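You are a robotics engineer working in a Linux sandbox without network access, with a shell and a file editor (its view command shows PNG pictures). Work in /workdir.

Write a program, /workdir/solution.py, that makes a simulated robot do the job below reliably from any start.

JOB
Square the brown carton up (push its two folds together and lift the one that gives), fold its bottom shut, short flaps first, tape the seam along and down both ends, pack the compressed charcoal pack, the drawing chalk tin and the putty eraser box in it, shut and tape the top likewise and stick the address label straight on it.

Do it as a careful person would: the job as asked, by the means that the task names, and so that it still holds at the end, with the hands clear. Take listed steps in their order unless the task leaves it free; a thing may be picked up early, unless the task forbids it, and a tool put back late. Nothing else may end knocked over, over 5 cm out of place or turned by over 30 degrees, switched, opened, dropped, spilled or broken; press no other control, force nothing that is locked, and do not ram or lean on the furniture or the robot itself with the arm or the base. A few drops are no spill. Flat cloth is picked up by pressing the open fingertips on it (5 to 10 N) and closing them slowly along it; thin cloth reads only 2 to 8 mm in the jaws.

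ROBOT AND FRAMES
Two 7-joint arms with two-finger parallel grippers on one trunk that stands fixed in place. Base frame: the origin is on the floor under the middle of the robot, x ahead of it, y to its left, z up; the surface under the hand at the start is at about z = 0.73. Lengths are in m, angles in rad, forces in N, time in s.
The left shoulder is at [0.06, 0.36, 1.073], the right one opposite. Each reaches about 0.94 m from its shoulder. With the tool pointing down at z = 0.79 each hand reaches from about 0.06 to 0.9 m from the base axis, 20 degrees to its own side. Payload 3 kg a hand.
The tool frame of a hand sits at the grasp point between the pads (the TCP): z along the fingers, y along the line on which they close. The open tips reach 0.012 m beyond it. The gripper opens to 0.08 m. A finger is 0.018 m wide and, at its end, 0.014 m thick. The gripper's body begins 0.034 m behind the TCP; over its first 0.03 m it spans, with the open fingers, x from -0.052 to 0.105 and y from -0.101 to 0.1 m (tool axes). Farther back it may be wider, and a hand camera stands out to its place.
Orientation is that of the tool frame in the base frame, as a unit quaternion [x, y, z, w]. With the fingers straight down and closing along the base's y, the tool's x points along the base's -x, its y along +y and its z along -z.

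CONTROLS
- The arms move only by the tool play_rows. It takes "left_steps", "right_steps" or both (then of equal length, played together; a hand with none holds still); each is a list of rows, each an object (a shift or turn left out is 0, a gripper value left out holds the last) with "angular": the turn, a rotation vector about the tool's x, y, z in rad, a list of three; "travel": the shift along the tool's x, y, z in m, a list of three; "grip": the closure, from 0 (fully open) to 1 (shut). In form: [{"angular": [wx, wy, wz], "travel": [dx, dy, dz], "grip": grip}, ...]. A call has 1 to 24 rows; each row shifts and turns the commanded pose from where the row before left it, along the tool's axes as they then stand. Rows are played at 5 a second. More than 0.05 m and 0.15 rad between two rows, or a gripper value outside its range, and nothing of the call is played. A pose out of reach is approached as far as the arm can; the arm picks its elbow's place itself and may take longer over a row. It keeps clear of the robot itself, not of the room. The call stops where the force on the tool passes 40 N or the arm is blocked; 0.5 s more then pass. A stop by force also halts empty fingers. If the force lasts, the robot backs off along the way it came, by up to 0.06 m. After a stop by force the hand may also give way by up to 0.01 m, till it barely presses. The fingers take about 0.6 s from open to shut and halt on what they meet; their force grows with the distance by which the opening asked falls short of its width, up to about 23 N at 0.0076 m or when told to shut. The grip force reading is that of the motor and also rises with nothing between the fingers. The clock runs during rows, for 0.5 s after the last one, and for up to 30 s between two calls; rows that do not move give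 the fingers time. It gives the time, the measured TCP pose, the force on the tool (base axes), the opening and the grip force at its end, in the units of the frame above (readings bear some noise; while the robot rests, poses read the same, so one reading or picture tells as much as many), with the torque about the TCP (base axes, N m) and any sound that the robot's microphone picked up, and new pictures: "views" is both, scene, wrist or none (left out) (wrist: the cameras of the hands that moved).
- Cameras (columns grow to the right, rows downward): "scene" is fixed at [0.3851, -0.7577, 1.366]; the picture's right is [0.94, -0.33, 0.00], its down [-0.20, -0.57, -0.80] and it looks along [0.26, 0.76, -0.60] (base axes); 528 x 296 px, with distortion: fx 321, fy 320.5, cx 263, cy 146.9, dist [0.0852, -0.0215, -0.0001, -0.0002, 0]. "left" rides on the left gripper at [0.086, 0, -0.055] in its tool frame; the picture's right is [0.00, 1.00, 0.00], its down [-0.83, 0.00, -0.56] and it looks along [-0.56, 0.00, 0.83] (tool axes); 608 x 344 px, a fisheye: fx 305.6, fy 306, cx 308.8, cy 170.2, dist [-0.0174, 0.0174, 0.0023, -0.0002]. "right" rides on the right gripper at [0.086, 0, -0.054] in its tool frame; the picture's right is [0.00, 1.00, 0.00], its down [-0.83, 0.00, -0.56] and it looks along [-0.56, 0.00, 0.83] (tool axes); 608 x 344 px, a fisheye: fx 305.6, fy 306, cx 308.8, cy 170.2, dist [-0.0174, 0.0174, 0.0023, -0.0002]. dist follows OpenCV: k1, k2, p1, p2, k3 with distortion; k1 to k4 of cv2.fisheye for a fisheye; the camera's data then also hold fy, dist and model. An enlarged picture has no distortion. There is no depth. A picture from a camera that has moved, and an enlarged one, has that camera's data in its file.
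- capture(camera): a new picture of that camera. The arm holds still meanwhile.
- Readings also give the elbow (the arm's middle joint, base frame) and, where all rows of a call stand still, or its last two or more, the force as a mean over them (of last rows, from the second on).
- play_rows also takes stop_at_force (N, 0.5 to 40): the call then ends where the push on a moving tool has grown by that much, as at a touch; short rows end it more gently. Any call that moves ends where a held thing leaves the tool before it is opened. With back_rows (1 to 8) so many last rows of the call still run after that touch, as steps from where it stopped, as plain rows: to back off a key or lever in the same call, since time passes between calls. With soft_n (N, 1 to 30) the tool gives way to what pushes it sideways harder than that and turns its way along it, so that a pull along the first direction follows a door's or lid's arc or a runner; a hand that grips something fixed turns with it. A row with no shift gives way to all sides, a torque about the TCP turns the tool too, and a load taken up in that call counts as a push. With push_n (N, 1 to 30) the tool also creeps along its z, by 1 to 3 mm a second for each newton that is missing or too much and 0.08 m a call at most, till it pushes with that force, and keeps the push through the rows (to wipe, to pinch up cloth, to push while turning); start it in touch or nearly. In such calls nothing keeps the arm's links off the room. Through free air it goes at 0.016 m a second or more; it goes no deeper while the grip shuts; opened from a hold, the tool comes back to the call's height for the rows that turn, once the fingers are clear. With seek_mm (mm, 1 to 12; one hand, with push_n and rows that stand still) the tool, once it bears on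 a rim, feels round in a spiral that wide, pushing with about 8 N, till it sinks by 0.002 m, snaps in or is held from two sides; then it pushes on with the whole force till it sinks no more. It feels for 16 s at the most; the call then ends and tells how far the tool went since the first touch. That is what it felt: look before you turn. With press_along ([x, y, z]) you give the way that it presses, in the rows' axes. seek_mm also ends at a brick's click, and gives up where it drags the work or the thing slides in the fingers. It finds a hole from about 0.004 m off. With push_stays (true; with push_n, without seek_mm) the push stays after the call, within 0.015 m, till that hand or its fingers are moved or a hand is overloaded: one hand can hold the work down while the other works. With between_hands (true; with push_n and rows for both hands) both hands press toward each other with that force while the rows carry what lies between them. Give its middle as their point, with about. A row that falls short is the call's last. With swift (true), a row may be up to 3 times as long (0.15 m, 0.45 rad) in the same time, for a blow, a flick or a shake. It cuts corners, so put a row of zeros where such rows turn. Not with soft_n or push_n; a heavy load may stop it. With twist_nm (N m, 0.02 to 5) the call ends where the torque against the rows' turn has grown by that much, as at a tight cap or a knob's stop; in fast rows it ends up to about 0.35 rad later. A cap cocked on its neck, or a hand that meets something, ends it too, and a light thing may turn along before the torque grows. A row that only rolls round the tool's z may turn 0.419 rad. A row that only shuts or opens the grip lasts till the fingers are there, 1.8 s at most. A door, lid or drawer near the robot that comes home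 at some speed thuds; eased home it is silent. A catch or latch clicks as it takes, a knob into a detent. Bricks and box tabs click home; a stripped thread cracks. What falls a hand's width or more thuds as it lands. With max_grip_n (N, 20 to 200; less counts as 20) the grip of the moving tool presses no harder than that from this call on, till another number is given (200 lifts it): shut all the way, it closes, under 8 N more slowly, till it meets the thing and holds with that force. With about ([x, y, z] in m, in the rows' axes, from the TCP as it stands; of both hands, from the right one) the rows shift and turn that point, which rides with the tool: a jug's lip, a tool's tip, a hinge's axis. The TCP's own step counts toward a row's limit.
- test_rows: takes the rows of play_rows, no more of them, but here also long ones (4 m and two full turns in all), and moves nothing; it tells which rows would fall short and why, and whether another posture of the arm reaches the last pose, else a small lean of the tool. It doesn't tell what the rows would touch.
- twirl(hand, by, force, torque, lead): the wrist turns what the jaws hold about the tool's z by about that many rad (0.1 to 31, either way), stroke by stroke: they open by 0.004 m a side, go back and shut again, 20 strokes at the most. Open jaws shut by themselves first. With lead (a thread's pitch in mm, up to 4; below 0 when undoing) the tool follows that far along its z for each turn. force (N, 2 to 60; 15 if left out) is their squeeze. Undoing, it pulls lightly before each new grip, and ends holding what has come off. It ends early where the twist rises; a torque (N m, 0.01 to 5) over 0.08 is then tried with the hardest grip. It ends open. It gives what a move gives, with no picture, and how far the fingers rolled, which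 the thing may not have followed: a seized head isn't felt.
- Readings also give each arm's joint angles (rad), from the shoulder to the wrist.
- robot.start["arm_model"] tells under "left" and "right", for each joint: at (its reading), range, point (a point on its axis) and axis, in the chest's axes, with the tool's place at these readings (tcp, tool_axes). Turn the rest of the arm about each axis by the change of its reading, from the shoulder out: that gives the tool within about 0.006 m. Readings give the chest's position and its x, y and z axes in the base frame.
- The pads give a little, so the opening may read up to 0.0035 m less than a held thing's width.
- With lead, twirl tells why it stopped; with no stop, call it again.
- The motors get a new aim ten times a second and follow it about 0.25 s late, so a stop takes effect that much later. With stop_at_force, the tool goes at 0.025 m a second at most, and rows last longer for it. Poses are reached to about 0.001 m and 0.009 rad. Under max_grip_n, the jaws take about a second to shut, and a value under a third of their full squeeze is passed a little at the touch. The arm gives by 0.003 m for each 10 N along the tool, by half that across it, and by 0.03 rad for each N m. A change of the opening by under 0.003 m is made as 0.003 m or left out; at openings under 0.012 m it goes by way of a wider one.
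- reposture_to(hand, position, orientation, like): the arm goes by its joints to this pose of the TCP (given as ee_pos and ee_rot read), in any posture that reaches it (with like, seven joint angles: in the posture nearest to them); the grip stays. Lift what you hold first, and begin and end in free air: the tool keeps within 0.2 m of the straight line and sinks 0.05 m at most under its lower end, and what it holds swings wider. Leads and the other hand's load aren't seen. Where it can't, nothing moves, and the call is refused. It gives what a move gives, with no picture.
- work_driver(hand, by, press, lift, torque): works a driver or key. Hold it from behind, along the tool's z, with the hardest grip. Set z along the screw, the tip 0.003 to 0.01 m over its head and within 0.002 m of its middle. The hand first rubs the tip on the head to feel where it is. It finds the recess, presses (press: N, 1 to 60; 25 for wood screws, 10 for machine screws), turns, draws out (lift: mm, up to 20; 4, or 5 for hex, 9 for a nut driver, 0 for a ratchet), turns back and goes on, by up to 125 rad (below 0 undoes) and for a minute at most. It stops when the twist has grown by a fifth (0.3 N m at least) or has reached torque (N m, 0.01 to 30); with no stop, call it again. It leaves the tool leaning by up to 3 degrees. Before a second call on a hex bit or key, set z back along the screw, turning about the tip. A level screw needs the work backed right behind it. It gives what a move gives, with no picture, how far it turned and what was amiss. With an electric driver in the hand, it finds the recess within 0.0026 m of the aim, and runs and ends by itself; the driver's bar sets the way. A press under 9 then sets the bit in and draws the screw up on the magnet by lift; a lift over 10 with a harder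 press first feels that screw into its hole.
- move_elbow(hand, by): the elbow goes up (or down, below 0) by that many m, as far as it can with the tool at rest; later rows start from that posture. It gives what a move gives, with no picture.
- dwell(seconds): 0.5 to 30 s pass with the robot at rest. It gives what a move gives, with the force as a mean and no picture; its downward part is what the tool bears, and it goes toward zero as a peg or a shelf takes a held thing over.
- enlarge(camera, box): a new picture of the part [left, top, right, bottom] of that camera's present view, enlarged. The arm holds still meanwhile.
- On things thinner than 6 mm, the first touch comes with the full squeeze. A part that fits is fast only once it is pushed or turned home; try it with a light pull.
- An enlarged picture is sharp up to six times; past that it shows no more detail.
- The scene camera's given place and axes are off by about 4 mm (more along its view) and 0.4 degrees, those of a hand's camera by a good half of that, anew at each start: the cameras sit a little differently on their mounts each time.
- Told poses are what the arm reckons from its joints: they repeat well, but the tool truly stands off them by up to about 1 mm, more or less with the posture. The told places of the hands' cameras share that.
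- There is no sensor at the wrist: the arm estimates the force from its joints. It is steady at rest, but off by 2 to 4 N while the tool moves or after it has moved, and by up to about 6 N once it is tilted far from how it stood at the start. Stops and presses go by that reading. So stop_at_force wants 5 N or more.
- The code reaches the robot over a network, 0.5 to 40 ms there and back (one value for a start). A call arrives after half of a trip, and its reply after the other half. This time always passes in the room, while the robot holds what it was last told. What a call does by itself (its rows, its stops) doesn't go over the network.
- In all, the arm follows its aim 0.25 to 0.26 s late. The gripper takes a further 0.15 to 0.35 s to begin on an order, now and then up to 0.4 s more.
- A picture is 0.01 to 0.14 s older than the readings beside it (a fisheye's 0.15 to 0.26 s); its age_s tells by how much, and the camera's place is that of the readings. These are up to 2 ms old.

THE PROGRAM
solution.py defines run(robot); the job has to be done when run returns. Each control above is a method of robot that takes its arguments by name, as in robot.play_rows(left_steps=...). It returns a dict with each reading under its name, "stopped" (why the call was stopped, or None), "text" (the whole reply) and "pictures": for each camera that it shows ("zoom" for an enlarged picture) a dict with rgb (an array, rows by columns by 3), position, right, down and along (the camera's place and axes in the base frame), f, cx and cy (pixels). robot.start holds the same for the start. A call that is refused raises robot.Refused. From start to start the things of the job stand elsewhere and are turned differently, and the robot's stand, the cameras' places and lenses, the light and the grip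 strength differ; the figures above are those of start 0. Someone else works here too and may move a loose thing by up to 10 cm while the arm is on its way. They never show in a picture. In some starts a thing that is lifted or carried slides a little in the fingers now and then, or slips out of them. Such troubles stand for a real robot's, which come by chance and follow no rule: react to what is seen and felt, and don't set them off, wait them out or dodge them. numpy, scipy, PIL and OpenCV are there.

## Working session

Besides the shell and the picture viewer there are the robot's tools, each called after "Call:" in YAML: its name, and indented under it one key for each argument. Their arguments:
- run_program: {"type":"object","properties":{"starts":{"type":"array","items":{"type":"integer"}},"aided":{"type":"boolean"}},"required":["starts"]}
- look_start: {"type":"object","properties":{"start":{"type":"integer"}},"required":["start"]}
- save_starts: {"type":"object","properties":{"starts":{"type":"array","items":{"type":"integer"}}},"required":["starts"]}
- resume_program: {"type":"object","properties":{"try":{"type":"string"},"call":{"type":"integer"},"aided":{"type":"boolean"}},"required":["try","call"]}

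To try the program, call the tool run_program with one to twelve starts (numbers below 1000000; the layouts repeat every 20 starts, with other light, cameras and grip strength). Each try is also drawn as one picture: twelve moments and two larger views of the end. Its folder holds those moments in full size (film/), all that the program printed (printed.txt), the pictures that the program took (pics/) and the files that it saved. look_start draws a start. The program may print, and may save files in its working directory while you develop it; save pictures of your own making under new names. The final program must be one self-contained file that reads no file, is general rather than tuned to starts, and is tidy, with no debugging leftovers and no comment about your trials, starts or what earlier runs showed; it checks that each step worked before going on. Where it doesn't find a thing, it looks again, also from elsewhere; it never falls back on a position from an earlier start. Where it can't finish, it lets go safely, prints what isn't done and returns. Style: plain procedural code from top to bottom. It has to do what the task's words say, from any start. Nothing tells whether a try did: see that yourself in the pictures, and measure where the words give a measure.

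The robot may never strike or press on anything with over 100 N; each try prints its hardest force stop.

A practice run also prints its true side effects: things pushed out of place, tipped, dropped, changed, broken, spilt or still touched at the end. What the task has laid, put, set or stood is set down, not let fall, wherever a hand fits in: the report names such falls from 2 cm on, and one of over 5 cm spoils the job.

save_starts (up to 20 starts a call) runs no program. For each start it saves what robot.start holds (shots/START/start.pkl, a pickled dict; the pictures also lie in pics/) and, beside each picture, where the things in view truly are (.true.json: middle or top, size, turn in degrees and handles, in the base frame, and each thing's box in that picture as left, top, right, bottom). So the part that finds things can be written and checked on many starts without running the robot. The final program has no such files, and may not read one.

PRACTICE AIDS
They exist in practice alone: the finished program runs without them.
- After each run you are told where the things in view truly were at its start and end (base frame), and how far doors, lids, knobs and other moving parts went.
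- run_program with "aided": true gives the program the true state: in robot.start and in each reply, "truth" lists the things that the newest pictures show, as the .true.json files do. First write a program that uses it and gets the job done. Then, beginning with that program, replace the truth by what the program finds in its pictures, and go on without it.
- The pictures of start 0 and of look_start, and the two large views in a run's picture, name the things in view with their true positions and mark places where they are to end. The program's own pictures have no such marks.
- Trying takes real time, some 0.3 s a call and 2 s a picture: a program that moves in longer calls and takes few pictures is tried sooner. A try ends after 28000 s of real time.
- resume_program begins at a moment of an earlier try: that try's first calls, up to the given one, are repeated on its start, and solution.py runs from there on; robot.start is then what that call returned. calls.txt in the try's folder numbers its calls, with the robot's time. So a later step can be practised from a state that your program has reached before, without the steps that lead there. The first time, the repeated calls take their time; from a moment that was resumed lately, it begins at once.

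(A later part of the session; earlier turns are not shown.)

```bash
cd /workdir && sed -n 1,420p src/e_steps.py
```

```text
# ---------------------------------------------------------------- making room

def survey():
    """Finds the flat carton and the free part of the table, and learns how the hands' cameras sit."""
    travel({LEFT: shift(0.38, -0.08, 1.12) @ DOWN, RIGHT: shift(0.38, -0.55, 1.12) @ DOWN})
    overview = pictures(HANDS)
    flat = search(overview, "brown", flat_shape, (0.62, -0.2, -90), 0.25, range(-90, 90, 10), 0.02)
    flat, match = fit(overview, "brown", flat_shape, flat, (0.03, 0.03, 10))
    STATE["carton"] = flat
    flat = find_flat()
    views = overview + STATE["views"] + look_at((*flat[:2], TABLE), HANDS, 105, 0.45, 46)
    numbers, match = fit(views, "brown", flat_shape, flat, (0.03, 0.03, 10), mounts=True)
    expect(match > LIKELY, "the pictures of the flat carton do not agree")
    STATE["mount"] = {hand: mount_error(error) for hand, error in zip(HANDS, numbers[3:].reshape(2, 6))}
    plan_places(overview, numbers[:3])


def find_flat():
    """The flat carton, turned so that x leads past the slot in its upper layer to the fold that lifts."""
    _, (x, y, yaw) = find_carton(0, (flat_shape, (), ()))
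    slot = np.array([[(along, side * across, 0.01) for along in np.arange(-0.038, -0.022, 0.001)]
                     for across in np.arange(0.06, 0.115, 0.005) for side in (-1, 1)])
    depth = []
    for end in (0, 180):
        light = np.concatenate([sample(view, "light", apply(placed(x, y, TABLE, yaw + end), slot)) for view in STATE["views"]])
        depth.append(np.nanmean(np.ptp(light, axis=1)))
    if depth[1] > depth[0]:
        STATE["carton"], _ = fit(STATE["views"], "brown", flat_shape, (x, y, wrap(yaw + 180)), (0.03, 0.03, 10))
    return STATE["carton"]


def plan_places(overview, flat):
    """Sets the places for each part of the work by the table's edges and the things on its left."""
    xs, ys = np.arange(0.3, 0.9, 0.005), np.arange(-1.1, 0.3, 0.005)
    grid = np.stack(np.meshgrid(xs, ys, TABLE, indexing="ij"), axis=-1)[:, :, 0]
    left, right = (sample(view, "green", grid) for view in overview)
    patch = np.ones((5, 5), np.uint8)
    green = cv2.morphologyEx((np.fmax(left, right) > 0.5).astype(np.uint8), cv2.MORPH_OPEN, patch)
    expect(green.sum() > 2000, "the table is not seen")
    front = np.percentile(xs[green.argmax(axis=0)][green.any(axis=0)], 20)
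    near = (xs > front + 0.02) & (xs < max(0.74, front + 0.25))
    right_edge = np.median(ys[green[near].argmax(axis=1)])

    on_flat = (np.abs(apply(np.linalg.inv(placed(flat[0], flat[1], 0, flat[2])), grid)[..., :2])
               < (FLAT_HALF + 0.008, ON_FLAPS + 0.008)).all(axis=-1)
    taken = cv2.morphologyEx(((left < 0.5) & ~on_flat & (ys > flat[1])).astype(np.uint8), cv2.MORPH_OPEN, patch)
    limit = min(ys[taken[near].any(axis=0)], default=ys[-1])

    STATE["place"] = {"flat": (max(0.62, front + 0.155), min(limit, 0.1) - 0.138 - FLAT_HALF, -90),
                      "folding": (max(0.59, front + 0.09), min(-0.16, limit - 0.155), ASKEW),
                      "taping": (max(0.62, front + 0.125), min(-0.17, limit - 0.215), 0),
                      "packing": (max(0.56, front + 0.08), min(-0.17, limit - 0.22), 0),
                      "turned": (max(0.56, front + 0.145), min(-0.22, limit - 0.29), 0),
                      "aside": (front + 0.225, max(right_edge + 0.113, min(-0.665, limit - 0.735)), 0)}
    STATE["tape gun"] = search(overview[1:], "red", gun_shape, (front + 0.2, -0.5, 0), 0.25, range(-180, 180, 15), 0.01)
    STATE["address label"] = (front + 0.28, limit + 0.12, 0)
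    STATE.update({name: (front + 0.12, limit + 0.11, 90) for name in GOODS})


def gun_grasp(x, y, yaw):
    return gun_frame(x, y, yaw) @ GUN_GRIP


def handle_in_view():
    """How large the held tape gun's handle looks, which changes where it slides in the jaws."""
    return np.sum(colour_map(pictures([RIGHT])[0], "red") > 0.5)


def take_gun():
    found = hover_over(RIGHT, "tape gun", "red", gun_shape, lambda *gun: raised(gun_grasp(*gun), 0.17), 0.056)
    STATE["place"].setdefault("gun's own", found)
    grasp = gun_grasp(*found)
    move(RIGHT, raised(grasp, 0.055))
    expect(not move(RIGHT, grasp, touch=12), "the hand met something over the tape gun's handle")
    expect(seize(RIGHT, "tape gun", 0.017, 0.027), "the tape gun's handle is not in the jaws")
    STATE["gun grip"], STATE["seated"] = GUN_GRIP, handle_in_view()
    move(RIGHT, raised(grasp, 0.025), speed=0.08)


def lay_gun(place):
    grasp = gun_grasp(*STATE["place"][place])
    travel({RIGHT: raised(grasp, 0.025)}, 0)
    move(RIGHT, raised(grasp, -0.001), touch=10)
    release(RIGHT, 0.056)
    STATE["tape gun"] = STATE["place"][place]
    move(RIGHT, raised(grasp, 0.17))


def gun_aside():
    rest(LEFT)
    take_gun()
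    lay_gun("aside")


def lay_out_flat():
    """Slides the flat carton under two fingertips to where both its folds can be reached."""
    goal = STATE["place"]["flat"]
    for _ in range(6):
        x, y, yaw = find_flat()
        swing = np.clip(wrap(goal[2] - yaw), -90, 90)
        if np.hypot(x - goal[0], y - goal[1]) < 0.015 and abs(swing) < 6:
            return

        def press(x, y, heading):
            return fingertip((x, y, TABLE + 0.0045), turn(Z, heading))

        start, inner = press(x, y, -swing / 2), min(x, goal[0])
        travel({LEFT: REST[LEFT], RIGHT: raised(start, 0.03)}, gap=JAWS)
        move(RIGHT, start, speed=0.03)
        radius = 0.0004 * abs(swing)      # card that is kept sliding turns more easily
        circle = [press(inner + radius * (cos(360 * share) - 1), goal[1] + radius * sin(360 * share), swing * (share - 0.5))
                  for share in np.linspace(0, 1, 9)]
        move(RIGHT, *circle, press(*goal[:2], swing / 2), speed=0.08, spin=25)
        move(RIGHT, raised(aim(RIGHT), 0.03), speed=0.08)
        STATE["carton"] = (*goal[:2], yaw + swing)
    raise Trouble("the flat carton does not slide into place")


# ---------------------------------------------------------------- making up the carton

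def squeeze_force(frame):
    return (force(RIGHT) - force(LEFT)) @ frame[:3, 0] / 2


def break_folds_open(near, lean):
    """Pushes the two folds together and lifts the far one. Tells whether it gave."""
    def flat_pose(hand, squeeze, lift=0.0):
        if hand == LEFT:
            return near @ near_fold_stop(2, squeeze)
        point = (2 * FLAT_HALF - squeeze, 0, CARD + 2 * HALF_WIDTH * sin(2) + lift)
        return near @ fingertip(point, turn(Y, lean) @ turn(Z, 90), 0, -FOLD_GAP / 2)

    def rising_pose(hand, corner, squeeze):
        return near @ fold_hold(hand, corner, squeeze, lean=lean)

    travel({hand: raised(flat_pose(hand, -0.011), 0.025) for hand in HANDS}, gap=FOLD_GAP)
    expect(not both(flat_pose, [(-0.011,)], touch=12), "a hand met something beside the flat carton")
    idle = squeeze_force(near)
    both(flat_pose, [(0.003,), (0.003, 0.018)], speed=0.025)
    for squeeze in np.arange(0.005, 0.022, 0.002):
        both(flat_pose, [(squeeze, 0.018)], speed=0.025)
        if squeeze_force(near) - idle > 22:
            break
    both(rising_pose, [(14, squeeze), (20, squeeze / 2), (26, 0.001)], speed=0.05)
    if squeeze_force(near) - idle < 10:
        return True
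    both(flat_pose, [(0.005, 0.03), (0.003,), (-0.011,)], speed=0.05)
    return False


def take_by_folds():
    """Gets the opening carton between the hands. Gives the frame of its near fold, and the angle between its walls."""
    if STATE["opened"]:
        _, (x, y, yaw, corner) = find_carton(0.05, *[(lying_shape, (corner,), (20,)) for corner in (35, 85, 60, 5)])
        if corner > 12:
            near = placed(x, y, TABLE, yaw) @ shift(-HALF_LENGTH)
            travel({hand: raised(near @ fold_hold(hand, corner, -0.008), 0.03) for hand in HANDS}, gap=FOLD_GAP)
            both(lambda hand, squeeze: near @ fold_hold(hand, corner, squeeze), [(-0.008,), (0,)], speed=0.04)
            return near, min(corner, 85)
    lay_out_flat()
    x, y, yaw = STATE["carton"]
    near = placed(x, y, TABLE, yaw) @ shift(-FLAT_HALF)
    STATE["opened"] = True
    expect(any(break_folds_open(near, lean) for lean in (25, 20, 30)), "neither fold of the flat carton gives")
    return near, 26


def square_up():
    """Opens the flat carton into a tube, and bends it past square so that it springs back to square."""
    near, first = take_by_folds()

    def pose(hand, corner, press=0.0):
        slid = near @ shift(0.0008 * max(0, min(corner, 90) - max(40, first)))
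        return slid @ fold_hold(hand, corner, press=press)

    both(pose, [(corner,) for corner in (33, 40, 50, 55, 60, 70, 80, 90) if corner > first], speed=0.075)
    move(RIGHT, pose(RIGHT, 90, 0.003), speed=0.015)
    move(LEFT, *[near @ shift(-back, 0, up) @ np.linalg.inv(near) @ aim(LEFT) for back, up in ((0.012, 0.005), (0.02, 0.04), (0.06, 0.1), (0.2, 0.25))])
    move(RIGHT, *[pose(RIGHT, corner, 0.003) for corner in range(95, 136, 5)], speed=0.05)
    call("dwell", seconds=8)
    move(RIGHT, *[pose(RIGHT, corner, 0.0025) for corner in range(130, 89, -5)], speed=0.05)
    move(RIGHT, pose(RIGHT, 90, -0.008), speed=0.01)
    STATE["carton"] = (*apply(near, (HALF_LENGTH + 0.055, 0, 0))[:2], yaw_of(near))
    _, (*_, corner) = find_carton(0.08, (lying_shape, (90,), (20,)))
    expect(abs(corner - 90) < 12, "the carton does not stay square")


def stand_up():
    """Takes the lying tube by its upper flap and stands it on end, its bottom flaps up."""
    shape, (x, y, yaw, corner, *_) = find_carton(0.08, (lying_shape, (90,), (20,)), box_form(STATE["flaps"]))
    if shape is not lying_shape:
        return
    goal = STATE["place"]["folding"]
    start = lying_frame(x, y, yaw, corner) @ shift(HALF_WIDTH * cos(corner)) @ flap_pinch(1, 0)
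    end = placed(goal[0], goal[1], TABLE + ON_FLAPS, ASKEW) @ flap_pinch(1, 0)
    rest(RIGHT)
    travel({LEFT: start @ shift(z=-0.05)}, gap=0.056)
    move(LEFT, start, speed=0.1)
    pinch_flap(LEFT)

    between = np.array([min(goal[0], 0.58), goal[1] + 0.03])
    path = []
    for pitch, share, room in ((15, 0, 0.003), (30, 0, 0.008), (45, 0, 0.01), (60, 0, 0.01),
                               (75, 0.1, 0.012), (90, 0.4, 0.015), (90, 1, 0.015)):
        height = TABLE + room + ON_FLAPS * sin(pitch) + (HALF_WIDTH + CARD) * cos(pitch)
        pose = placed(0, 0, height, yaw + share * (ASKEW - yaw)) @ turn(X, 90 - pitch) @ flap_pinch(1, 0)
        pose[:2, 3] = start[:2, 3] + (between - start[:2, 3]) * pitch / 90 + (end[:2, 3] - between) * share
        path.append(pose)
    move(LEFT, *path, speed=0.1, spin=28)
    move(LEFT, end, speed=0.025)
    release_flap(LEFT)
    STATE["carton"] = goal
    find_box()


def pinch_flap(hand):
    expect(seize(hand, "carton", 0.0015, 0.006), "the flap is not in the jaws")


def release_flap(hand):
    release(hand, 0.04)
    move(hand, aim(hand) @ shift(z=-0.05))


def box_frame(x, y, yaw):
    return placed(x, y, TABLE + (ON_BOTTOM if STATE["upright"] else ON_FLAPS), yaw)


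def box_form(flaps):
    return upright_shape if STATE["upright"] else standing_shape, (90, *flaps), (4, 10, 10, 10, 10)


def find_box():
    """The frame of the carton as it stands. Notes how far its upper flaps are folded in."""
    others = [(long, long, short, short) for long, short in FLAP_RESTS]
    _, numbers = find_carton(0.07 if STATE["upright"] else 0.14, *map(box_form, [STATE["flaps"], *others]))
    STATE["flaps"] = tuple(numbers[4:])
    return box_frame(*numbers[:3])


def carton_is_at(place, distance, angle):
    x, y, yaw = np.subtract(STATE["carton"], STATE["place"][place])
    return np.hypot(x, y) < distance and abs(yaw) < angle


def carry(place):
    """Takes the standing carton by its right flap to a place."""
    find_box()
    if carton_is_at(place, 0.012, 5):
        return
    start, goal = np.array(STATE["carton"]), np.array(STATE["place"][place])
    grasp = flap_pinch(-1, -STATE["flaps"][1])
    lift = 0 if STATE["packed"] else 0.004
    travel({LEFT: REST[LEFT], RIGHT: box_frame(*start) @ grasp @ shift(z=-0.05)}, gap=0.048)
    move(RIGHT, box_frame(*start) @ grasp, speed=0.1)
    pinch_flap(RIGHT)
    move(RIGHT, *[raised(box_frame(*spot), lift) @ grasp for spot in np.linspace(start, goal, 5)],
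         box_frame(*goal) @ grasp, speed=0.075, spin=23)
    release_flap(RIGHT)
    STATE["carton"] = goal
    find_box()
    expect(carton_is_at(place, 0.03, 12), "the carton did not follow the hand")


def fold_short_flaps():
    """Both hands bend the short flaps well past level, so that they spring back to level."""
    carry("folding")
    box = box_frame(*STATE["carton"])

    def pose(hand, angle):
        return box @ short_flap_push(hand, angle)

    travel({hand: raised(pose(hand, -25), 0.05) for hand in HANDS}, TABLE + 0.33, JAWS)
    both(pose, [(angle,) for angle in (-25, *range(0, 111, 10))], speed=0.05)
    for gap in (JAWS, 0.066, 0.052, 0.038, 0.0235):
        play({hand: [box @ short_flap_pinch(hand)] for hand in HANDS}, speed=0.05, gap=gap)
    call("dwell", seconds=8)
    for gap in (0.04, 0.06, JAWS):
        play({hand: [aim(hand)] for hand in HANDS}, gap=gap)
    both(pose, [(angle,) for angle in range(110, 59, -10)], speed=0.1)
    STATE["flaps"] = (*STATE["flaps"][:2], 88, 88)
    find_box()
    expect(min(STATE["flaps"][2:]) > 70, "a short flap does not stay down")


def fold_long_flaps():
    carry("taping")
    box = box_frame(*STATE["carton"])
    first = min(STATE["flaps"][:2]) - 22

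    def pose(hand, angle):
        return box @ long_flap_push(hand, angle, np.interp(angle, (0, 90), (0.06, 0.05)))

    travel({hand: box @ long_flap_push(hand, first, 0.11) for hand in HANDS}, gap=0.072)
    both(pose, [(angle,) for angle in np.linspace(first, 93, 11)], speed=0.05)
    call("dwell", seconds=8)
    both(pose, [(angle,) for angle in (75, 60, 45, 30)], speed=0.1)
    STATE["flaps"] = (53, 53, 88, 88)
    find_box()
    expect(min(STATE["flaps"][:2]) > 40, "a long flap does not stay down")


def slide_carton(goal):
    """Draws the carton along under two fingertips on its shut flaps."""
    start = box_frame(*STATE["carton"])
    travel({LEFT: start @ seam_hold(0.06, 0), RIGHT: REST[RIGHT]}, gap=0.064)
    move(LEFT, start @ seam_hold(-0.007, 0), box_frame(*goal) @ seam_hold(-0.007, 0), box_frame(*goal) @ seam_hold(0.06, 0),
         speed=0.04, spin=15)
    STATE["carton"] = goal
    find_box()


def clearing():
    return np.add(STATE["place"]["aside"][:2], (0, 0.08))


def slide_gun(x, y, yaw):
    """Slides the lying tape gun under two fingertips to the free part of the table, and swings its handle round."""
    def press(x, y, heading, height=-0.006):
        return placed(x, y, TABLE + 2 * ROLL_HEIGHT + height, heading) @ fingertip(0 * Z, turn(Y, -lean_to_reach(x, y)), FINGER_HALF)

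    swing = np.clip(-yaw, -90, 90)
    travel({RIGHT: press(x, y, 0, 0.03)}, gap=0.05)
    move(RIGHT, press(x, y, 0), speed=0.03)
    move(RIGHT, press(x, clearing()[1], 0), press(*clearing(), 0), press(*clearing(), swing), press(*clearing(), swing, 0.04),
         speed=0.08, spin=25)
    STATE["tape gun"] = (*clearing(), yaw + swing)


def turn_gun_over(x, y, yaw, tilt, pitch):
    """Turns a fallen tape gun from its wrong side up on to its roll, or from its roll down on to its right side."""
    standing, facing = abs(sin(tilt)) > 0.7, abs(yaw) < 110
    frame = gun_frame(x, y, yaw, tilt)
    point = frame[:3, 3] + (ROLL_RADIUS - TIP) * Z if standing else apply(frame, HANDLE - 0.03 * X)
    upright = placed(*point, yaw if facing else yaw + 180) @ DOWN
    grasp = shift(*point) @ turn(Y, -lean_to_reach(*point[:2])) @ shift(*-point) @ upright
    travel({RIGHT: grasp @ shift(z=-0.06)}, gap=JAWS)
    expect(not move(RIGHT, grasp, touch=12), "the hand met something over the fallen tape gun")
    expect(seize(RIGHT, "tape gun", 0.015, 0.07), "the fallen tape gun is not in the jaws")

    tip = 52 if standing else 80
    yaw = -30 if facing else -80
    end = gun_frame(*clearing(), yaw, tilt + tip) @ np.linalg.inv(frame) @ upright
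    end = raised(end, max(0, TABLE + 0.105 * sin(tip) - 0.034 * cos(tip) - end[2, 3]))
    move(RIGHT, raised(grasp, 0.03), within_reach(RIGHT, shift(0, clearing()[1] - y, 0.03) @ grasp), speed=0.1)
    travel({RIGHT: raised(end, 0.02)}, TABLE + 0.13)
    move(RIGHT, end, touch=10)
    release(RIGHT, JAWS)
    STATE["tape gun"] = (*clearing(), yaw + pitch)
    move(RIGHT, aim(RIGHT) @ shift(z=-0.07), speed=0.04)


def ready_gun():
    """Leaves the tape gun on its side, with its handle toward the robot and room round it."""
    for _ in range(8):
        rest(LEFT)
        x, y, yaw, tilt, pitch = find_gun()
        grips = apply(gun_frame(x, y, yaw, tilt, pitch), [0 * Z, HANDLE])
        away = np.add(STATE["place"]["packing"], (0, 0.1, 0))
        if grips[:, 1].max() > STATE["carton"][1] - HALF_WIDTH - 0.125 and STATE["carton"][1] < away[1] - 0.03:
            slide_carton(away)
        elif abs(sin(tilt)) < 0.7 and (abs(wrap(yaw)) > 75 or lean_to_reach(*grips[1, :2]) > 0):
            slide_gun(x, y, wrap(yaw))
        elif cos(tilt) < 0.7:
            turn_gun_over(x, y, wrap(yaw), tilt, pitch)
        else:
            return
    raise Trouble("the tape gun cannot be set right")


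def looks_taped(views, box, points, least):
    """Tells whether some points on the carton's middle line look by that much more like tape than the card beside them."""
    gains = []
    for view in views:
        middle, left, right = sample(view, "tape", apply(box, [np.add(points, (0, aside, 0)) for aside in (0, 0.05, -0.05)]))
        gains.append(middle - (left + right) / 2)
    print("GAINS", np.round(np.fmax.reduce(gains), 2)[::2])  # dbg
    return np.mean(np.fmax.reduce(gains) > least) > 0.85


def gun_pose(along, height, lean, aside=0.0):
    return box_frame(*STATE["carton"]) @ shift(y=-aside) @ roller_at(along, height, lean) @ STATE["gun grip"]


def roll(*spots, **options):
    move(RIGHT, *[gun_pose(*spot) for spot in spots], **options)
    expect(reading(RIGHT, "opening") < 0.0245, "the tape gun has twisted in the jaws")


def press_on_wall(end, height, lean):
    """Brings the roller against an end wall till it presses, or as hard as the jaws can. Tells where it is aimed then."""
    idle = reading(RIGHT, "moment")[1]
    lever = (roller_at(0, 0, lean) @ shift(*HANDLE))[2, 3] - LID
    for along in end * np.arange(0.118, 0.111, -0.002):
        roll(*[(along, height, lean)] * 2, speed=0.03)
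        print("PRESS", round(along, 3), round(end * (idle - reading(RIGHT, "moment")[1]) / lever, 1), reading(RIGHT, "opening"), reading(RIGHT, "grasp_force"))  # dbg
        if end * (idle - reading(RIGHT, "moment")[1]) / lever > 5:
            break
    return along


def press_on_lid(along):
    """Lowers the roller till it presses. That tells where along its handle the gun is held."""
    idle = force(RIGHT)[2]
    for height in np.arange(0.012, -0.003, -0.0015):
        roll(*[(along, height, 0)] * 2)
        if force(RIGHT)[2] - idle > 6:
            STATE["gun grip"] = shift(0.009 - height) @ STATE["gun grip"]
            return
    raise Trouble("the roller does not meet the carton")


def cut_tape(along, height):
    """Tilts the gun back till its blade parts the tape."""
    STATE["heard"] = ""
    for lean in (46, 41, 37, 33, 29):
        roll((along - 0.005, height, lean), spin=15)
        if "snap" in STATE["heard"]:
            break
    roll((-0.14, height, lean), (-0.17, -0.03, 30), (-0.17, 0.06, 30), speed=0.1)
```

```bash
cd /workdir && sed -n 420,830p src/e_steps.py; cat src/z_dbg.py
```

```text
    roll((-0.14, height, lean), (-0.17, -0.03, 30), (-0.17, 0.06, 30), speed=0.1)


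def run_gun(gun_place):
    """The left hand holds the flaps down while the right one runs the gun up the far wall, along and down the near one."""
    box = box_frame(*STATE["carton"])
    beside = gun_grasp(box[0, 3] + 0.075, box[1, 3] - 0.27, 0)
    low = -TOP_TAPE_END if STATE["upright"] else -BOTTOM_TAPE_END
    travel({LEFT: box @ seam_hold(0.06)}, gap=0.064)
    move(LEFT, box @ seam_hold(-0.007), speed=0.05)
    take_gun()
    move(RIGHT, raised(beside, 0.025))
    move(RIGHT, raised(beside, 0.11), gun_pose(0.09, -0.03, 0, 0.22), speed=0.1)
    roll((0.145, -0.03, 0, 0.15), (0.145, -0.03, 11), *[(0.135, low, 11)] * 2)
    expect(abs(handle_in_view() - STATE["seated"]) < 0.12 * STATE["seated"], "the tape gun has slid in the jaws", Slip)
    STATE["heard"] = ""
    wall = press_on_wall(1, low, 11)
    wall -= 0.007 * (wall < 0.115)      # weak jaws press hardest while they keep yielding
    roll((wall, 0.003, 11), (wall, 0.015, 8), (0.103, 0.015, 0), (0.103, 0.015, 0), speed=0.04, spin=20)
    expect("rip" in STATE["heard"], "the tape did not take on the carton's far end")
    press_on_lid(0.103)
    roll((0.06, 0.009, 0), speed=0.04)

    move(LEFT, box @ seam_hold(0.007), speed=0.02)
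    move(LEFT, box @ shift(-0.02) @ seam_hold(0.06), box @ side_hold(0.06), box @ side_hold(0.02))
    move(LEFT, box @ side_hold(-0.009), speed=0.03)
    roll((0, 0.009, 0), (-0.06, 0.007, 25), (-0.106, 0.004, 62), (-0.121, 0.004, 62), (-0.128, -0.001, 68),
         *[(-0.129, -0.009, 74)] * 2, speed=0.05, spin=23)
    wall = press_on_wall(-1, -0.009, 74)
    roll((wall, low, 74), speed=0.04)
    cut_tape(wall, low)
    STATE["flaps"] = (90, 90, 90, 90)
    move(LEFT, box @ side_hold(0.015), speed=0.05)
    move(LEFT, box @ side_hold(0.11))
    move(RIGHT, gun_pose(-0.17, 0.06, 30, 0.2), raised(beside, 0.15), raised(beside, 0.025), speed=0.12)
    lay_gun(gun_place)


def seam_is_taped():
    box = find_box()
    seam = [(along, 0, LID) for along in np.arange(-0.1, 0.101, 0.01)]
    near, far = ([(end * (HALF_LENGTH + CARD), 0, LID - down) for down in np.arange(0.012, 0.036, 0.003)] for end in (-1, 1))
    return (min(STATE["flaps"][:2]) > 68 and all(looks_taped(STATE["views"], box, part, 0.15) for part in (seam, near))
            and looks_taped(look_at(apply(box, far[-1]), [RIGHT], 110, 0.27, 35), box, far, 0.07))


def tape_seam(gun_place):
    if seam_is_taped():
        return
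    ready_gun()
    if not carton_is_at("taping", 0.025, 12):
        slide_carton(STATE["place"]["taping"])
    run_gun(gun_place)
    expect(seam_is_taped(), "the tape does not cover the seam and both ends")


def gun_back():
    for _ in range(3):
        ready_gun()
        distance, angle = apart(gun_frame(*STATE["tape gun"]), gun_frame(*STATE["place"]["gun's own"]))
        if distance < 0.02 and angle < 12:
            return
        take_gun()
        lay_gun("gun's own")
    raise Trouble("the tape gun does not come to lie in its place")


def turn_over():
    """Both hands squeeze the long walls between their fingertips and roll the carton onto its taped bottom."""
    start = np.array(STATE["carton"])
    goal = np.array([*STATE["place"]["turned"][:2], start[2]])
    high = 0.112
    low = ON_FLAPS + LID - high

    def pose(hand, height, gap, roll, lean):
        x, y, yaw = start + (goal - start) * roll / 180
        return placed(x, y, TABLE + height, yaw) @ wall_press(hand, gap, roll, lean)

    travel({hand: pose(hand, 0.26, 0.05, 0, 45) for hand in HANDS}, gap=0.068)
    both(pose, [(high + 0.075, 0.015, 0, 15), (high, 0.01, 0, 12)])
    both(pose, [(high, -0.005, 0, 12)], speed=0.03)
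    both(pose, [(0.13, -0.005, 0, 12), (0.18, -0.005, 0, 0)], speed=0.075, spin=23)
    both(pose, [(0.18, -0.005, roll, 0) for roll in range(15, 181, 15)], spin=28)
    both(pose, [(0.14, -0.005, 180, -12), (low + 0.01, -0.005, 180, -12)], speed=0.1, spin=23)
    both(pose, [(low - 0.001, -0.005, 180, -12), (low, 0.01, 180, -12)], speed=0.02)
    both(pose, [(low + 0.02, 0.04, 180, -22), (0.25, 0.08, 180, -22)])
    STATE.update(carton=goal, flaps=(0, 0, 0, 0), upright=True)
    find_box()


def spread_long_flaps():
    """Bends the long flaps outward, so that a hand fits between them."""
    carry("packing")
    box = box_frame(*STATE["carton"])

    def pose(hand, outward, reach=0.06):
        return box @ long_flap_spread(hand, outward, reach)

    travel({hand: raised(pose(hand, -18), 0.05) for hand in HANDS}, gap=0.072)
    both(pose, [(-18, 0.066)], speed=0.1)
    both(pose, [(outward,) for outward in (0, 15, 30, 45, 60, 75, 85)], speed=0.075)
    call("dwell", seconds=6)
    both(pose, [(outward,) for outward in (70, 55, 40, 25)], speed=0.1)
    STATE["flaps"] = (-49, -49, 0, 0)
    find_box()
    expect(max(STATE["flaps"][:2]) < -35, "a long flap does not stay open")


# ---------------------------------------------------------------- packing and labelling

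def find_label():
    find_small(LEFT, "address label", "white", sheet_shape(*LABEL_SIZE, LABEL_TOP))


def goods_frame(name):
    x, y, yaw = STATE[name]
    return placed(x, y, STATE["foot"].get(name, LABEL_TOP), wrap(yaw - 45, 180) + 45)


def stack_top():
    return TABLE + CARD + sum(GOODS[name][1][2] for name in STATE["packed"])


def find_dropped(name):
    """Finds out from two sides whether a thing has come to lie on the board, on the table or in the carton."""
    views = []
    for heading, distance, reach in ((0, 0.38, 0.2), (60, 0.38, 0.2), (-30, 0.45, 0.3), (90, 0.45, 0.3)):
        views = views[-1:] + look_at((*STATE[name][:2], TABLE + 0.03), [LEFT], heading, distance, 64)
        if len(views) > 1:
            fits = {foot: spot(views, GOODS[name][0], goods_shape(name, foot), STATE[name], (0.03, 0.03, 20),
                               reach, range(-90, 90, 15), 0.01) for foot in (BOARD, TABLE, stack_top())}
            foot = max(fits, key=lambda foot: fits[foot][1])
            if fits[foot][1] > LIKELY:
                STATE[name], STATE["foot"][name] = fits[foot][0], foot
                return
    raise Trouble(f"the {name} is not to be seen")


def way_clear(name, neighbours, margin):
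    """The shortest shift of a thing, along its own axes, that leaves room for the fingers beside it."""
    length, width, _ = GOODS[name][1]
    needed = np.array([(x, side * (width / 2 + 0.024), 0) for x in (-0.012, 0.012) for side in (-1, 1)]
                      + [(x, side * (width / 2 - margin), 0) for x in np.linspace(-length / 2, length / 2, 5) for side in (-1, 1)])
    shifts = sorted(((x / 400, y / 400, 0) for x in range(-24, 25) for y in range(-20, 21)), key=np.linalg.norm)
    for step in shifts:
        if not any((np.abs(apply(np.linalg.inv(frame) @ goods_frame(name), needed + step)[:, :2]) < half + margin).all(axis=1).any()
                   for frame, half in neighbours):
            return step
    raise Trouble(f"there is no room to take the {name}")


def neighbours_of(name, views):
    """The frames and half sizes of what stands round a thing. The label counts as larger: it is up where the fingers widen."""
    neighbours = [(goods_frame("address label"), np.divide(LABEL_SIZE, 2) + 0.013)]
    for other, (colour, size) in GOODS.items():
        if other != name and other not in STATE["packed"]:
            numbers, match = spot(views, colour, goods_shape(other, BOARD), STATE[other], (0.03, 0.03, 20), 0.13, range(-90, 90, 15), 0.01)
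            if match > LIKELY:
                STATE[other] = numbers
                neighbours.append((goods_frame(other), np.divide(size[:2], 2)))
    STATE.setdefault("board", np.mean([STATE[other][0] for other in GOODS]))
    return neighbours


def lettering(view, frame, name):
    """The print on top of a thing that is taken to be at a frame, less what stays the same along its length."""
    length, width, height = GOODS[name][1]
    grid = np.meshgrid(np.arange(0.004 - length / 2, length / 2 - 0.004, 0.0005),
                       np.arange(0.004 - width / 2, width / 2 - 0.004, 0.0005), height)
    light = sample(view, "light", apply(frame, np.stack(grid, axis=-1)[:, :, 0]))
    return np.nan_to_num(cv2.blur(light, (3, 5)) - cv2.blur(light, (21, 5)))


def is_centred(name, hold):
    """Tells whether a thing's middle is between the jaws, by matching its print with the last look from above.

    Each mismatch lowers the bar, since a poor camera never gives a good match.
    """
    before, view = lettering(STATE["views"][0], goods_frame(name), name), pictures([LEFT])[0]
    likeness = []
    for along in np.arange(-0.007, 0.0071, 0.0005):
        for aside in (-0.002, 0, 0.002):
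            now = lettering(view, tool(LEFT) @ np.linalg.inv(hold) @ shift(along, aside), name)
            likeness.append(np.sum(before * now) / (np.linalg.norm(before[now != 0]) * np.linalg.norm(now[before != 0]) + 1e-9))
    print("LIKE", name, round(max(likeness), 2), np.argmax(likeness) // 3 / 2 - 7, np.argmax(likeness) % 3)  # dbg
    centred = max(likeness) > 0.45 - 0.06 * STATE["mismatches"][name]
    STATE["mismatches"][name] += not centred
    return centred


def take_goods(name, hold):
    """Picks a thing up and tells where. If a neighbour is too close to it, first slides it clear under the fingertips."""
    colour, (_, width, height) = GOODS[name]
    foot = STATE["foot"][name]

    def grasp_of(x, y, yaw):
        return shift(x, y, foot + 0.012) @ turn(Y, bank) @ placed(0, 0, -0.012, wrap(yaw - 45, 180) + 45) @ hold

    def on_top(step, clearance):
        return goods_frame(name) @ fingertip(np.add(step, (0, 0, height + clearance)), shift())

    for _ in range(4):
        neighbours = neighbours_of(name, find_small(LEFT, name, colour, goods_shape(name, foot)))
        bank = 3 * np.sign(STATE["board"] - STATE[name][0]) * (foot == BOARD)     # to clear the board's rim
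        grasp = grasp_of(*hover_over(LEFT, name, colour, goods_shape(name, foot),
                                     lambda *item: raised(grasp_of(*item), 0.12), width + 0.016))
        if any(way_clear(name, neighbours, 0)):
            step = way_clear(name, neighbours, 0.003)
            move(LEFT, on_top(0 * Z, 0.025), gap=0.016)
            move(LEFT, on_top(0 * Z, 0.004), speed=0.04)
            move(LEFT, on_top(0 * Z, -0.0015), speed=0.007)
            move(LEFT, on_top(step, -0.0015), on_top(step, 0.01), speed=0.015)
            continue
        move(LEFT, raised(grasp, 0.025))
        move(LEFT, grasp, touch=10)
        if tool(LEFT)[2, 3] < grasp[2, 3] + 0.004 and is_centred(name, hold) and seize(LEFT, name, width - 0.005, width + 0.005):
            move(LEFT, raised(grasp, 0.03), speed=0.075)
            return grasp
        set_jaws(LEFT, width + 0.016)
    raise Trouble(f"the {name} does not come into the jaws")


def pack(name):
    """Sets a thing on the stack in the carton's middle, where the short flaps swing past it."""
    colour, (_, width, height) = GOODS[name]
    hold = fingertip((0, 0, height - 0.011), turn(Y, 15 if len(STATE["packed"]) < 2 else 10))
    find_box()
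    if name not in STATE["foot"]:
        find_dropped(name)
    rest(RIGHT)
    if not STATE["packed"]:
        find_label()
    grasp = take_goods(name, hold)

    x, y, yaw = STATE["carton"]
    inside = placed(x, y, stack_top(), yaw + 90) @ shift(0.003)
    travel({LEFT: raised(inside @ hold, TABLE + 0.2 - stack_top())}, TABLE + 0.22)
    if not is_centred(name, hold):
        travel({LEFT: raised(grasp, 0.04)}, TABLE + 0.22)
        move(LEFT, grasp, touch=8)
        release(LEFT, width + 0.016)
        raise Slip(f"the {name} has slid in the jaws")
    move(LEFT, raised(inside @ hold, 0.08))
    move(LEFT, raised(inside @ hold, 0.02), speed=0.05)
    move(LEFT, raised(inside @ hold, -0.0005), touch=8)
    release(LEFT, width + 0.016)
    STATE[name] = (x, y, yaw + 90)
    del STATE["foot"][name]
    move(LEFT, raised(inside @ hold, 0.08), speed=0.075)
    travel({LEFT: raised(inside @ hold, 0.17)}, 0, JAWS)
    _, match = fit(pictures([LEFT]), colour, goods_shape(name, stack_top()), STATE[name], (0.03, 0.03, 20))
    expect(match > 0.3, f"the {name} is not seen in the carton")
    STATE["packed"].append(name)


def take_label():
    """Takes the label by the tab that overhangs its feeder. The lower pad lifts the tab along its arc, since it sticks."""
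    name, shape, pitch, gap = "address label", sheet_shape(*LABEL_SIZE, LABEL_TOP), 48, 0.03

    def grasp_of(x, y, yaw):
        return label_hold(placed(x, y, LABEL_TOP + 0.001, wrap(yaw, 180)) @ shift(-LABEL_TAB / 2), pitch)

    def hover_of(*label):
        return raised(grasp_of(*label) @ shift(z=-0.07), 0.06)

    rest(RIGHT)
    find_label()
    grasp = grasp_of(*hover_over(LEFT, name, "white", shape, hover_of, JAWS))
    back = -turn(Z, wrap(STATE[name][2], 180))[:3, 0]
    arc = [grasp @ shift(0, gap / 2 - LABEL_TAB * sin(angle), LABEL_TAB * (1 - cos(angle))) for angle in (pitch, 36, 24)]
    move(LEFT, shift(*0.035 * back) @ arc[0], gap=gap)
    move(LEFT, *arc, speed=0.02)
    move(LEFT, grasp, gap=0.012)
    expect(set_jaws(LEFT, 0) < 0.003, "the jaws met something at the label")
    move(LEFT, shift(*0.01 * back + 0.03 * Z) @ grasp, speed=0.04)
    move(LEFT, *[shift(*0.04 * back + 0.12 * Z) @ grasp] * 2, speed=0.1)
    _, match = fit(pictures([LEFT]), "white", shape, STATE[name], (0.03, 0.03, 20))
    expect(match < LIKELY, "the label has stayed on its feeder")


def label_place():
    return box_frame(*STATE["carton"]) @ shift(0, HALF_WIDTH / 2, LID)


def check_label():
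    find_box()
    top = label_place()
    shape = sheet_shape(*LABEL_SIZE, top[2, 3])
    (_, _, yaw), match = spot(STATE["views"], "white", shape, (*top[:2, 3], yaw_of(top)), (0.03, 0.03, 20))
    expect(match > LIKELY and abs(wrap(yaw - yaw_of(top), 180)) < 8, "the label is not straight on the carton")


def lay_label():
    """Lays the label on the left flap. The right hand holds it there while the left one draws its pad off the glue."""
    top = label_place()

    def lay(slope, pitch):
        return label_hold(top @ shift(0.05 - 2 * LABEL_TAB * cos(slope), 0, 2 * LABEL_TAB * sin(slope) - 0.002), pitch)

    def pin(height, aside=0.0):
        return top @ shift(y=-aside) @ label_pin(height)

    travel({RIGHT: pin(0.06, 0.12)}, gap=JAWS)
    travel({LEFT: raised(lay(50, 42), 0.015)}, TABLE + 0.24, 0)
    move(LEFT, lay(50, 42), lay(35, 48), lay(20, 53), lay(10, 55), lay(0, 55), speed=0.04, spin=14)
    move(RIGHT, pin(0.015), speed=0.1)
    move(RIGHT, pin(-0.0055), touch=12)
    set_jaws(LEFT, 0.016)
    move(LEFT, shift(*top[:3, :3] @ (-0.036, 0, 0.006)) @ aim(LEFT), speed=0.02)
    move(LEFT, shift(*top[:3, :3] @ (-0.02, 0, 0.08)) @ aim(LEFT))
    move(RIGHT, pin(0.02), pin(0.06, 0.12), speed=0.1)
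    check_label()


def press_label():
    def press(along, height):
        return label_place() @ fingertip((along, 0, height), turn(X, -10))

    travel({LEFT: press(LABEL_TAB, 0.02), RIGHT: REST[RIGHT]}, gap=0)
    for along in (LABEL_TAB, 0, -LABEL_TAB):
        move(LEFT, press(along, 0.015))
        move(LEFT, press(along, -0.005), touch=15)
        call("dwell", seconds=1)
        move(LEFT, press(along, 0.015), speed=0.04)
    check_label()


# ---------------------------------------------------------------- the job

def let_go():
    """Sets down whatever a hand holds, and takes the hands clear."""
    if reading(LEFT, "elbow")[1] > 0.41:
        call("move_elbow", hand=LEFT, by=0.08)
    if STATE["held"][RIGHT] == "tape gun":
        above = raised(aim(RIGHT), 0.08)
        move(RIGHT, above, shift(y=min(0, STATE["carton"][1] - 0.22 - above[1, 3])) @ above, speed=0.08)
        lay_gun("aside")
    for hand in HANDS:
        if STATE["held"][hand]:
            move(hand, raised(aim(hand), -0.3), touch=6)
            STATE["foot"].pop(STATE["held"][hand], None)
            STATE[STATE["held"][hand]] = (*tool(hand)[:2, 3], STATE[STATE["held"][hand]][2])
            release(hand, JAWS)
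    lifted = {hand: within_reach(hand, raised(tool(hand), 0.01)) for hand in HANDS}
    play({hand: [pose, within_reach(hand, pose @ shift(z=-0.03))] for hand, pose in lifted.items()}, speed=0.08)
    rest(*HANDS)


JOB = (("find the carton", survey),
       ("put the tape gun aside", gun_aside),
       ("lay the flat carton out", lambda: None),  # dbg
       ("square the carton up", square_up),
       ("stand the carton on end", stand_up),
       ("fold the bottom's short flaps", fold_short_flaps),
       ("fold the bottom's long flaps", fold_long_flaps),
       ("tape the bottom", lambda: tape_seam("aside")),
       ("turn the carton over", turn_over),
       ("open the top", spread_long_flaps),
       *((f"pack the {name}", lambda name=name: pack(name)) for name in GOODS),
       ("fold the top's short flaps", fold_short_flaps),
       ("fold the top's long flaps", fold_long_flaps),
       ("tape the top", lambda: tape_seam("gun's own")),
       ("take the label", take_label),
       ("lay the label on the carton", lay_label),
       ("press the label on", press_label),
       ("put the tape gun back", gun_back),
       ("take the hands clear", lambda: rest(*HANDS)))


def begin(robot):
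    STATE.update(robot=robot, readings=dict(robot.start), heard="", packed=[], green={}, held=dict.fromkeys(HANDS),
                 width={}, foot=dict.fromkeys(GOODS, BOARD), opened=False, upright=False, flaps=(0, 0, 0, 0),
                 mismatches=dict.fromkeys(GOODS, 0), mount={hand: np.eye(4) for hand in HANDS})
    STATE["aim"] = {hand: tool(hand) for hand in HANDS}
    STATE["arm model"] = robot.start["arm_model"]


def trouble_in(step):
    try:
        step()
    except (Trouble, STATE["robot"].Refused, ValueError, IndexError) as trouble:
        print("Trouble:", trouble)
        return trouble
    return None


def attempt(step):
    """Tries a step till it works. Slips come by chance, so they count for less than other troubles."""
    patience = 12
    while patience > 0:
        trouble = trouble_in(step)
        if trouble is None:
            return True
        patience -= 1 if isinstance(trouble, Slip) else 3
        for _ in range(3):
            if not trouble_in(let_go):
                break
    return False


def run(robot):
    begin(robot)
    for index, (_, step) in enumerate(JOB):
        if not attempt(step):
            print("Not done:", "; ".join(name for name, _ in JOB[index:]))
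            return
    print("The carton is packed, taped and labelled.")


# ================================================================ development only
import pickle, base64, time, traceback
np.set_printoptions(suppress=True, linewidth=170, precision=3)
import builtins
ARM_MODEL={'left': {'at': [0.12863, 0.07767, 0.09966, 2.02284, -0.00942, 1.04161, 0.23335], 'range': [[-2.86234, 2.86234], [-1.72788, 1.72788], [-2.86234, 2.86234], [0.10472, 3.03687], [-2.86234, 2.86234], [-0.57596, 3.12414], [-3.64774, 2.07694]], 'point': [[0.06, 0.36, 0.0], [0.06, 0.36, 0.0], [0.0843, 0.3569, 0.315], [0.1644, 0.3382, 0.3087], [0.5277, 0.2529, 0.186], [0.5277, 0.2529, 0.186], [0.6133, 0.2327, 0.079]], 'axis': [[0.0, 0.0, -1.0], [0.1283, 0.9917, 0.0], [-0.0769, 0.01, -0.997], [0.226, 0.9741, -0.0077], [-0.8399, 0.1989, 0.5049], [0.2307, 0.973, 0.0004], [-0.0001, -0.0004, 1.0]], 'slides': [False, False, False, False, False, False, False], 'tcp': [0.6133, 0.2327, -0.021], 'tool_axes': [[-1.0, -0.0006, -0.0001], [-0.0006, 1.0, 0.0004], [0.0001, 0.0004, -1.0]]}, 'right': {'at': [0.08063, 0.05061, 0.06475, 2.00311, -0.00401, 1.08786, 0.14643], 'range': [[-2.86234, 2.86234], [-1.72788, 1.72788], [-2.86234, 2.86234], [0.10472, 3.03687], [-2.86234, 2.86234], [-0.57596, 3.12414], [-3.64774, 2.07694]], 'point': [[0.06, -0.36, 0.0], [0.06, -0.36, 0.0], [0.0759, -0.3587, 0.3156], [0.1574, -0.3468, 0.3114], [0.5318, -0.2916, 0.2063], [0.5318, -0.2916, 0.2063], [0.6189, -0.2787, 0.0993]], 'axis': [[0.0, 0.0, 1.0], [-0.0805, 0.9968, 0.0], [0.0504, 0.0041, 0.9987], [-0.1449, 0.9894, 0.0033], [0.8762, 0.1298, -0.4642], [-0.1467, 0.9892, -0.0002], [0.0003, -0.0002, -1.0]], 'slides': [False, False, False, False, False, False, False], 'tcp': [0.6189, -0.2787, -0.0007], 'tool_axes': [[-1.0, -0.0008, -0.0003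], [-0.0008, 1.0, -0.0002], [0.0003, -0.0002, -1.0]]}}
_dbgf = open('dbg.txt', 'w')
def print(*a):
    t = ' '.join(str(x) for x in a); _dbgf.write(t + '\n'); _dbgf.flush()
    if t.startswith(('Trouble', 'Not done', 'The carton is', 'Traceback', 'end #', '!')): builtins.print(('[%s #%d] ' % (DBG.get('step'), DBG['n']) + t)[:900 if t.startswith('Traceback') else 170])
DBG = {'n': FIRST_CALL, 'T': {}, 'fresh': {}, 'k': 0, 'log': []}
_call, _make_view, _fit, _attempt, _begin, _run, _spot, _plan, _play = call, make_view, fit, attempt, begin, run, spot, plan_places, play
SHORT = {'brown': 'brown carton', 'red': 'red tape gun', 'gun': 'red tape gun', 'print': 'compressed charcoal pack', 'teal': 'drawing chalk tin', 'yellow': 'putty eraser box', 'white': 'address label'}
def note(r):
    tr = r.get('truth')
    if tr:
        tr = tr['things'] if isinstance(tr, dict) else tr
        DBG['fresh'] = {t['name']: t for t in tr}; DBG['T'].update(DBG['fresh'])
def call(control, **a):
    r = _call(control, **a); DBG['n'] += 1; note(r)
    extra = [l for l in r['text'].split('\n') if l and not l.startswith(('stops so far', 'hardest press', 'time', 'left_', 'right_', 'chest', 'left joints', 'right joints', 'truth'))]
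    import sys
    f = sys._getframe(1); names = []
    while f and len(names) < 3:
        if f.f_code.co_name not in ('play', 'move', 'both', '<listcomp>', '<lambda>', 'attempt', 'trouble_in', 'run', '<genexpr>'): names.append('%s:%d' % (f.f_code.co_name, f.f_lineno))
        f = f.f_back
    DBG['log'].append('%d t%.0f %s %s | %s | %s | %s' % (DBG['n'], r.get('time', 0), control[:4], '<'.join(names[:2]), ' '.join('%s%s F%s o%.4f E%s' % (h[0].upper(), reading(h, 'ee_pos'), reading(h, 'contact_force'), reading(h, 'opening'), np.round(reading(h, 'elbow'), 2)) for h in HANDS if control == 'dwell' or h + '_steps' in a or a.get('hand') == h), angles(), ' '.join(extra)[:200]))
    if extra and 'stop_at_force' not in a and control != 'capture': print('   #%d' % DBG['n'], names[0], ' '.join(extra)[:160])
    return r
def angles():
    T = DBG['fresh']; c = T.get('brown carton')
    s = ' '.join(''.join(w[0] for w in k.split()[2:]) + '=%.0f' % t['now'] for k, t in sorted(T.items()) if 'now' in t and abs(t['now']) > 1.5 and 'back wall' not in k and 'right wall' not in k)
    return s + (' c%s y%.0f t%.0f' % (c['centre'], c['yaw'], c['tilt']) if c else '')
def make_view(hand, picture, tool, opening):
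    v = _make_view(hand, picture, tool, opening); DBG['k'] += 1; v['id'] = DBG['n']
    p = {k: x for k, x in picture.items() if k != 'rgb'}
    pickle.dump(dict(hand=hand, picture=p, tool=tool, opening=opening, truth=DBG['fresh'], mount=STATE['mount'], green=dict(STATE['green'])), open('view%03d.pkl' % DBG['n'], 'wb'))
    return v
def true_pose(colour, shape):
    T = DBG['fresh']; t = T.get(SHORT[colour])
    if not t: return None
    x, y, a = *t['centre'][:2], t['yaw']
    if colour in ('red', 'gun'): return x + 0.0355 * cos(a) - 0.0085 * sin(a), y + 0.0355 * sin(a) + 0.0085 * cos(a), a
    if colour == 'white': return x, y, a + 90
    if shape is flat_shape: return x + 0.08 * cos(a), y + 0.08 * sin(a), a
    if shape in (standing_shape, upright_shape):
        b = T.get('brown carton back wall')
        return b and ((x + b['centre'][0]) / 2, (y + b['centre'][1]) / 2, a)
    return x, y, a
def fit(views, colour, shape, guess, spread, mounts=False):
    t0 = time.process_time(); n, q = _fit(views, colour, shape, guess, spread, mounts); t = true_pose(colour, shape)
    print('  fit %s %s %s q%.2f (%.3f %.3f %.1f)%s%s' % (views[0].get('id'), colour, getattr(shape, '__name__', '')[:4].strip('<lam') if colour != 'brown' else shape.__name__[:4], q, *n[:3], ' ' + str(np.round(n[3:]).astype(int)) if len(n) > 3 and not mounts else '',
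          ' err %.1f %.1f %.1f' % ((n[0] - t[0]) * 1000, (n[1] - t[1]) * 1000, wrap(n[2] - t[2], 180)) if t else ''), angles().split(' c[')[0] if len(n) > 3 and t and not mounts else '')
    if mounts: print('  mounts', (n[3:].reshape(2, 6) * [1000, 1000, 1000, 1, 1, 1]).round(1).tolist())
    return n, q
def plan_places(*a):
    _plan(*a); print('  places', {k: tuple(round(float(x), 3) for x in v[:2]) for k, v in STATE['place'].items()})
def begin(robot):
    robot.start.setdefault('arm_model', ARM_MODEL)
    _begin(robot); note(robot.start)
    if RESUME: STATE.update(pickle.loads(base64.b64decode(RESUME)))
    if RESUME and RESYNC: STATE['aim'] = {h: tool(h) for h in HANDS}
class Stop(Exception): pass
def attempt(step, *a, **k):
    index = DBG['step'] = DBG.get('step', -1) + 1
    if index is not None:
        if index < FIRST: return True
        if index > LAST: raise Stop()
        pickle.dump({k: v for k, v in STATE.items() if k not in ('robot', 'readings', 'views', 'heard')}, open('state_%02d_%d.pkl' % (index, DBG['n']), 'wb'))
        print('== %d %s  #%d t%.0f' % (index, JOB[index][0], DBG['n'], STATE['readings']['time']))
    return _attempt(step, *a, **k)
def run(robot):
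    try: _run(robot)
    except Stop: pickle.dump({k: v for k, v in STATE.items() if k not in ('robot', 'readings', 'views', 'heard')}, open('state_%02d_%d.pkl' % (LAST + 1, DBG['n']), 'wb'))
    except Exception: print(traceback.format_exc())
    print('end #%d t%.0f cpu %.0f' % (DBG['n'], STATE['readings']['time'], time.process_time()))
    open('log.txt', 'w').write('\n'.join(DBG['log']) + '\n')
```

```bash
cd /workdir && ls runs/112_start124 runs/112_start124/film; cat runs/112_start124/printed.txt; cat tile.py; for d in runs/112_*; do echo $d; cat $d/printed.txt; done
```

```text
runs/112_start124:
calls.txt
film
film.png
pics
printed.txt
solution.py

runs/112_start124/film:
00_0s.png
01_35s.png
02_61s.png
03_101s.png
04_147s.png
05_216s.png
06_269s.png
07_371s.png
08_515s.png
09_671s.png
10_746s.png
11_853s.png
The carton is packed, taped and labelled.
import sys,cv2,numpy as np,os
# tile.py out cols cellw files...
out,cols,w=sys.argv[1],int(sys.argv[2]),int(sys.argv[3])
ims=[]
for f in sys.argv[4:]:
    im=cv2.imread(f)
    if im is None: continue
    im=cv2.resize(im,(w,int(im.shape[0]*w/im.shape[1])),interpolation=cv2.INTER_AREA if w<im.shape[1] else cv2.INTER_CUBIC)
    cv2.putText(im,os.path.basename(f)[:-4],(3,14),0,0.45,(0,255,255),1); ims.append(im)
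rows=[]
for i in range(0,len(ims),cols):
    r=ims[i:i+cols]; h=max(x.shape[0] for x in r)
    row=np.zeros((h,w*cols,3),np.uint8)
    for j,x in enumerate(r): row[:x.shape[0],j*w:(j+1)*w]=x
    rows.append(row)
cv2.imwrite(out,np.vstack(rows))
runs/112_start124
The carton is packed, taped and labelled.
runs/112_start125
Trouble: the tape gun slipped out of the jaws
The carton is packed, taped and labelled.
runs/112_start126
The carton is packed, taped and labelled.
runs/112_start127
The carton is packed, taped and labelled.
runs/112_start128
The carton is packed, taped and labelled.
runs/112_start129
The carton is packed, taped and labelled.
runs/112_start130
Trouble: stopped in row 22 (right hand): the force on the tool passed its limit at 48 N (the readings are from after the stop); the commanded pose is now the measured one
Trouble: stopped in row 20 (right hand): the force on the tool passed its limit at 40 N (the readings are from after the stop); the commanded pose is now the measured one
The carton is packed, taped and labelled.
runs/112_start131
The carton is packed, taped and labelled.
runs/112_start132
The carton is packed, taped and labelled.
runs/112_start133
Trouble: the tape gun has slid in the jaws
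Trouble: the tape gun slipped out of the jaws
Trouble: the hand met something over the fallen tape gun
Trouble: the hand met something over the fallen tape gun
Trouble: the hand met something over the fallen tape gun
Trouble: the hand met something over the fallen tape gun
Not done: tape the bottom; turn the carton over; open the top; pack the charcoal pack; pack the chalk tin; pack the eraser box; fold the top's short flaps; fold the top's long flaps; tape the top; take the label; lay the label on the carton; press the label on; put the tape gun back; take the hands clear
```

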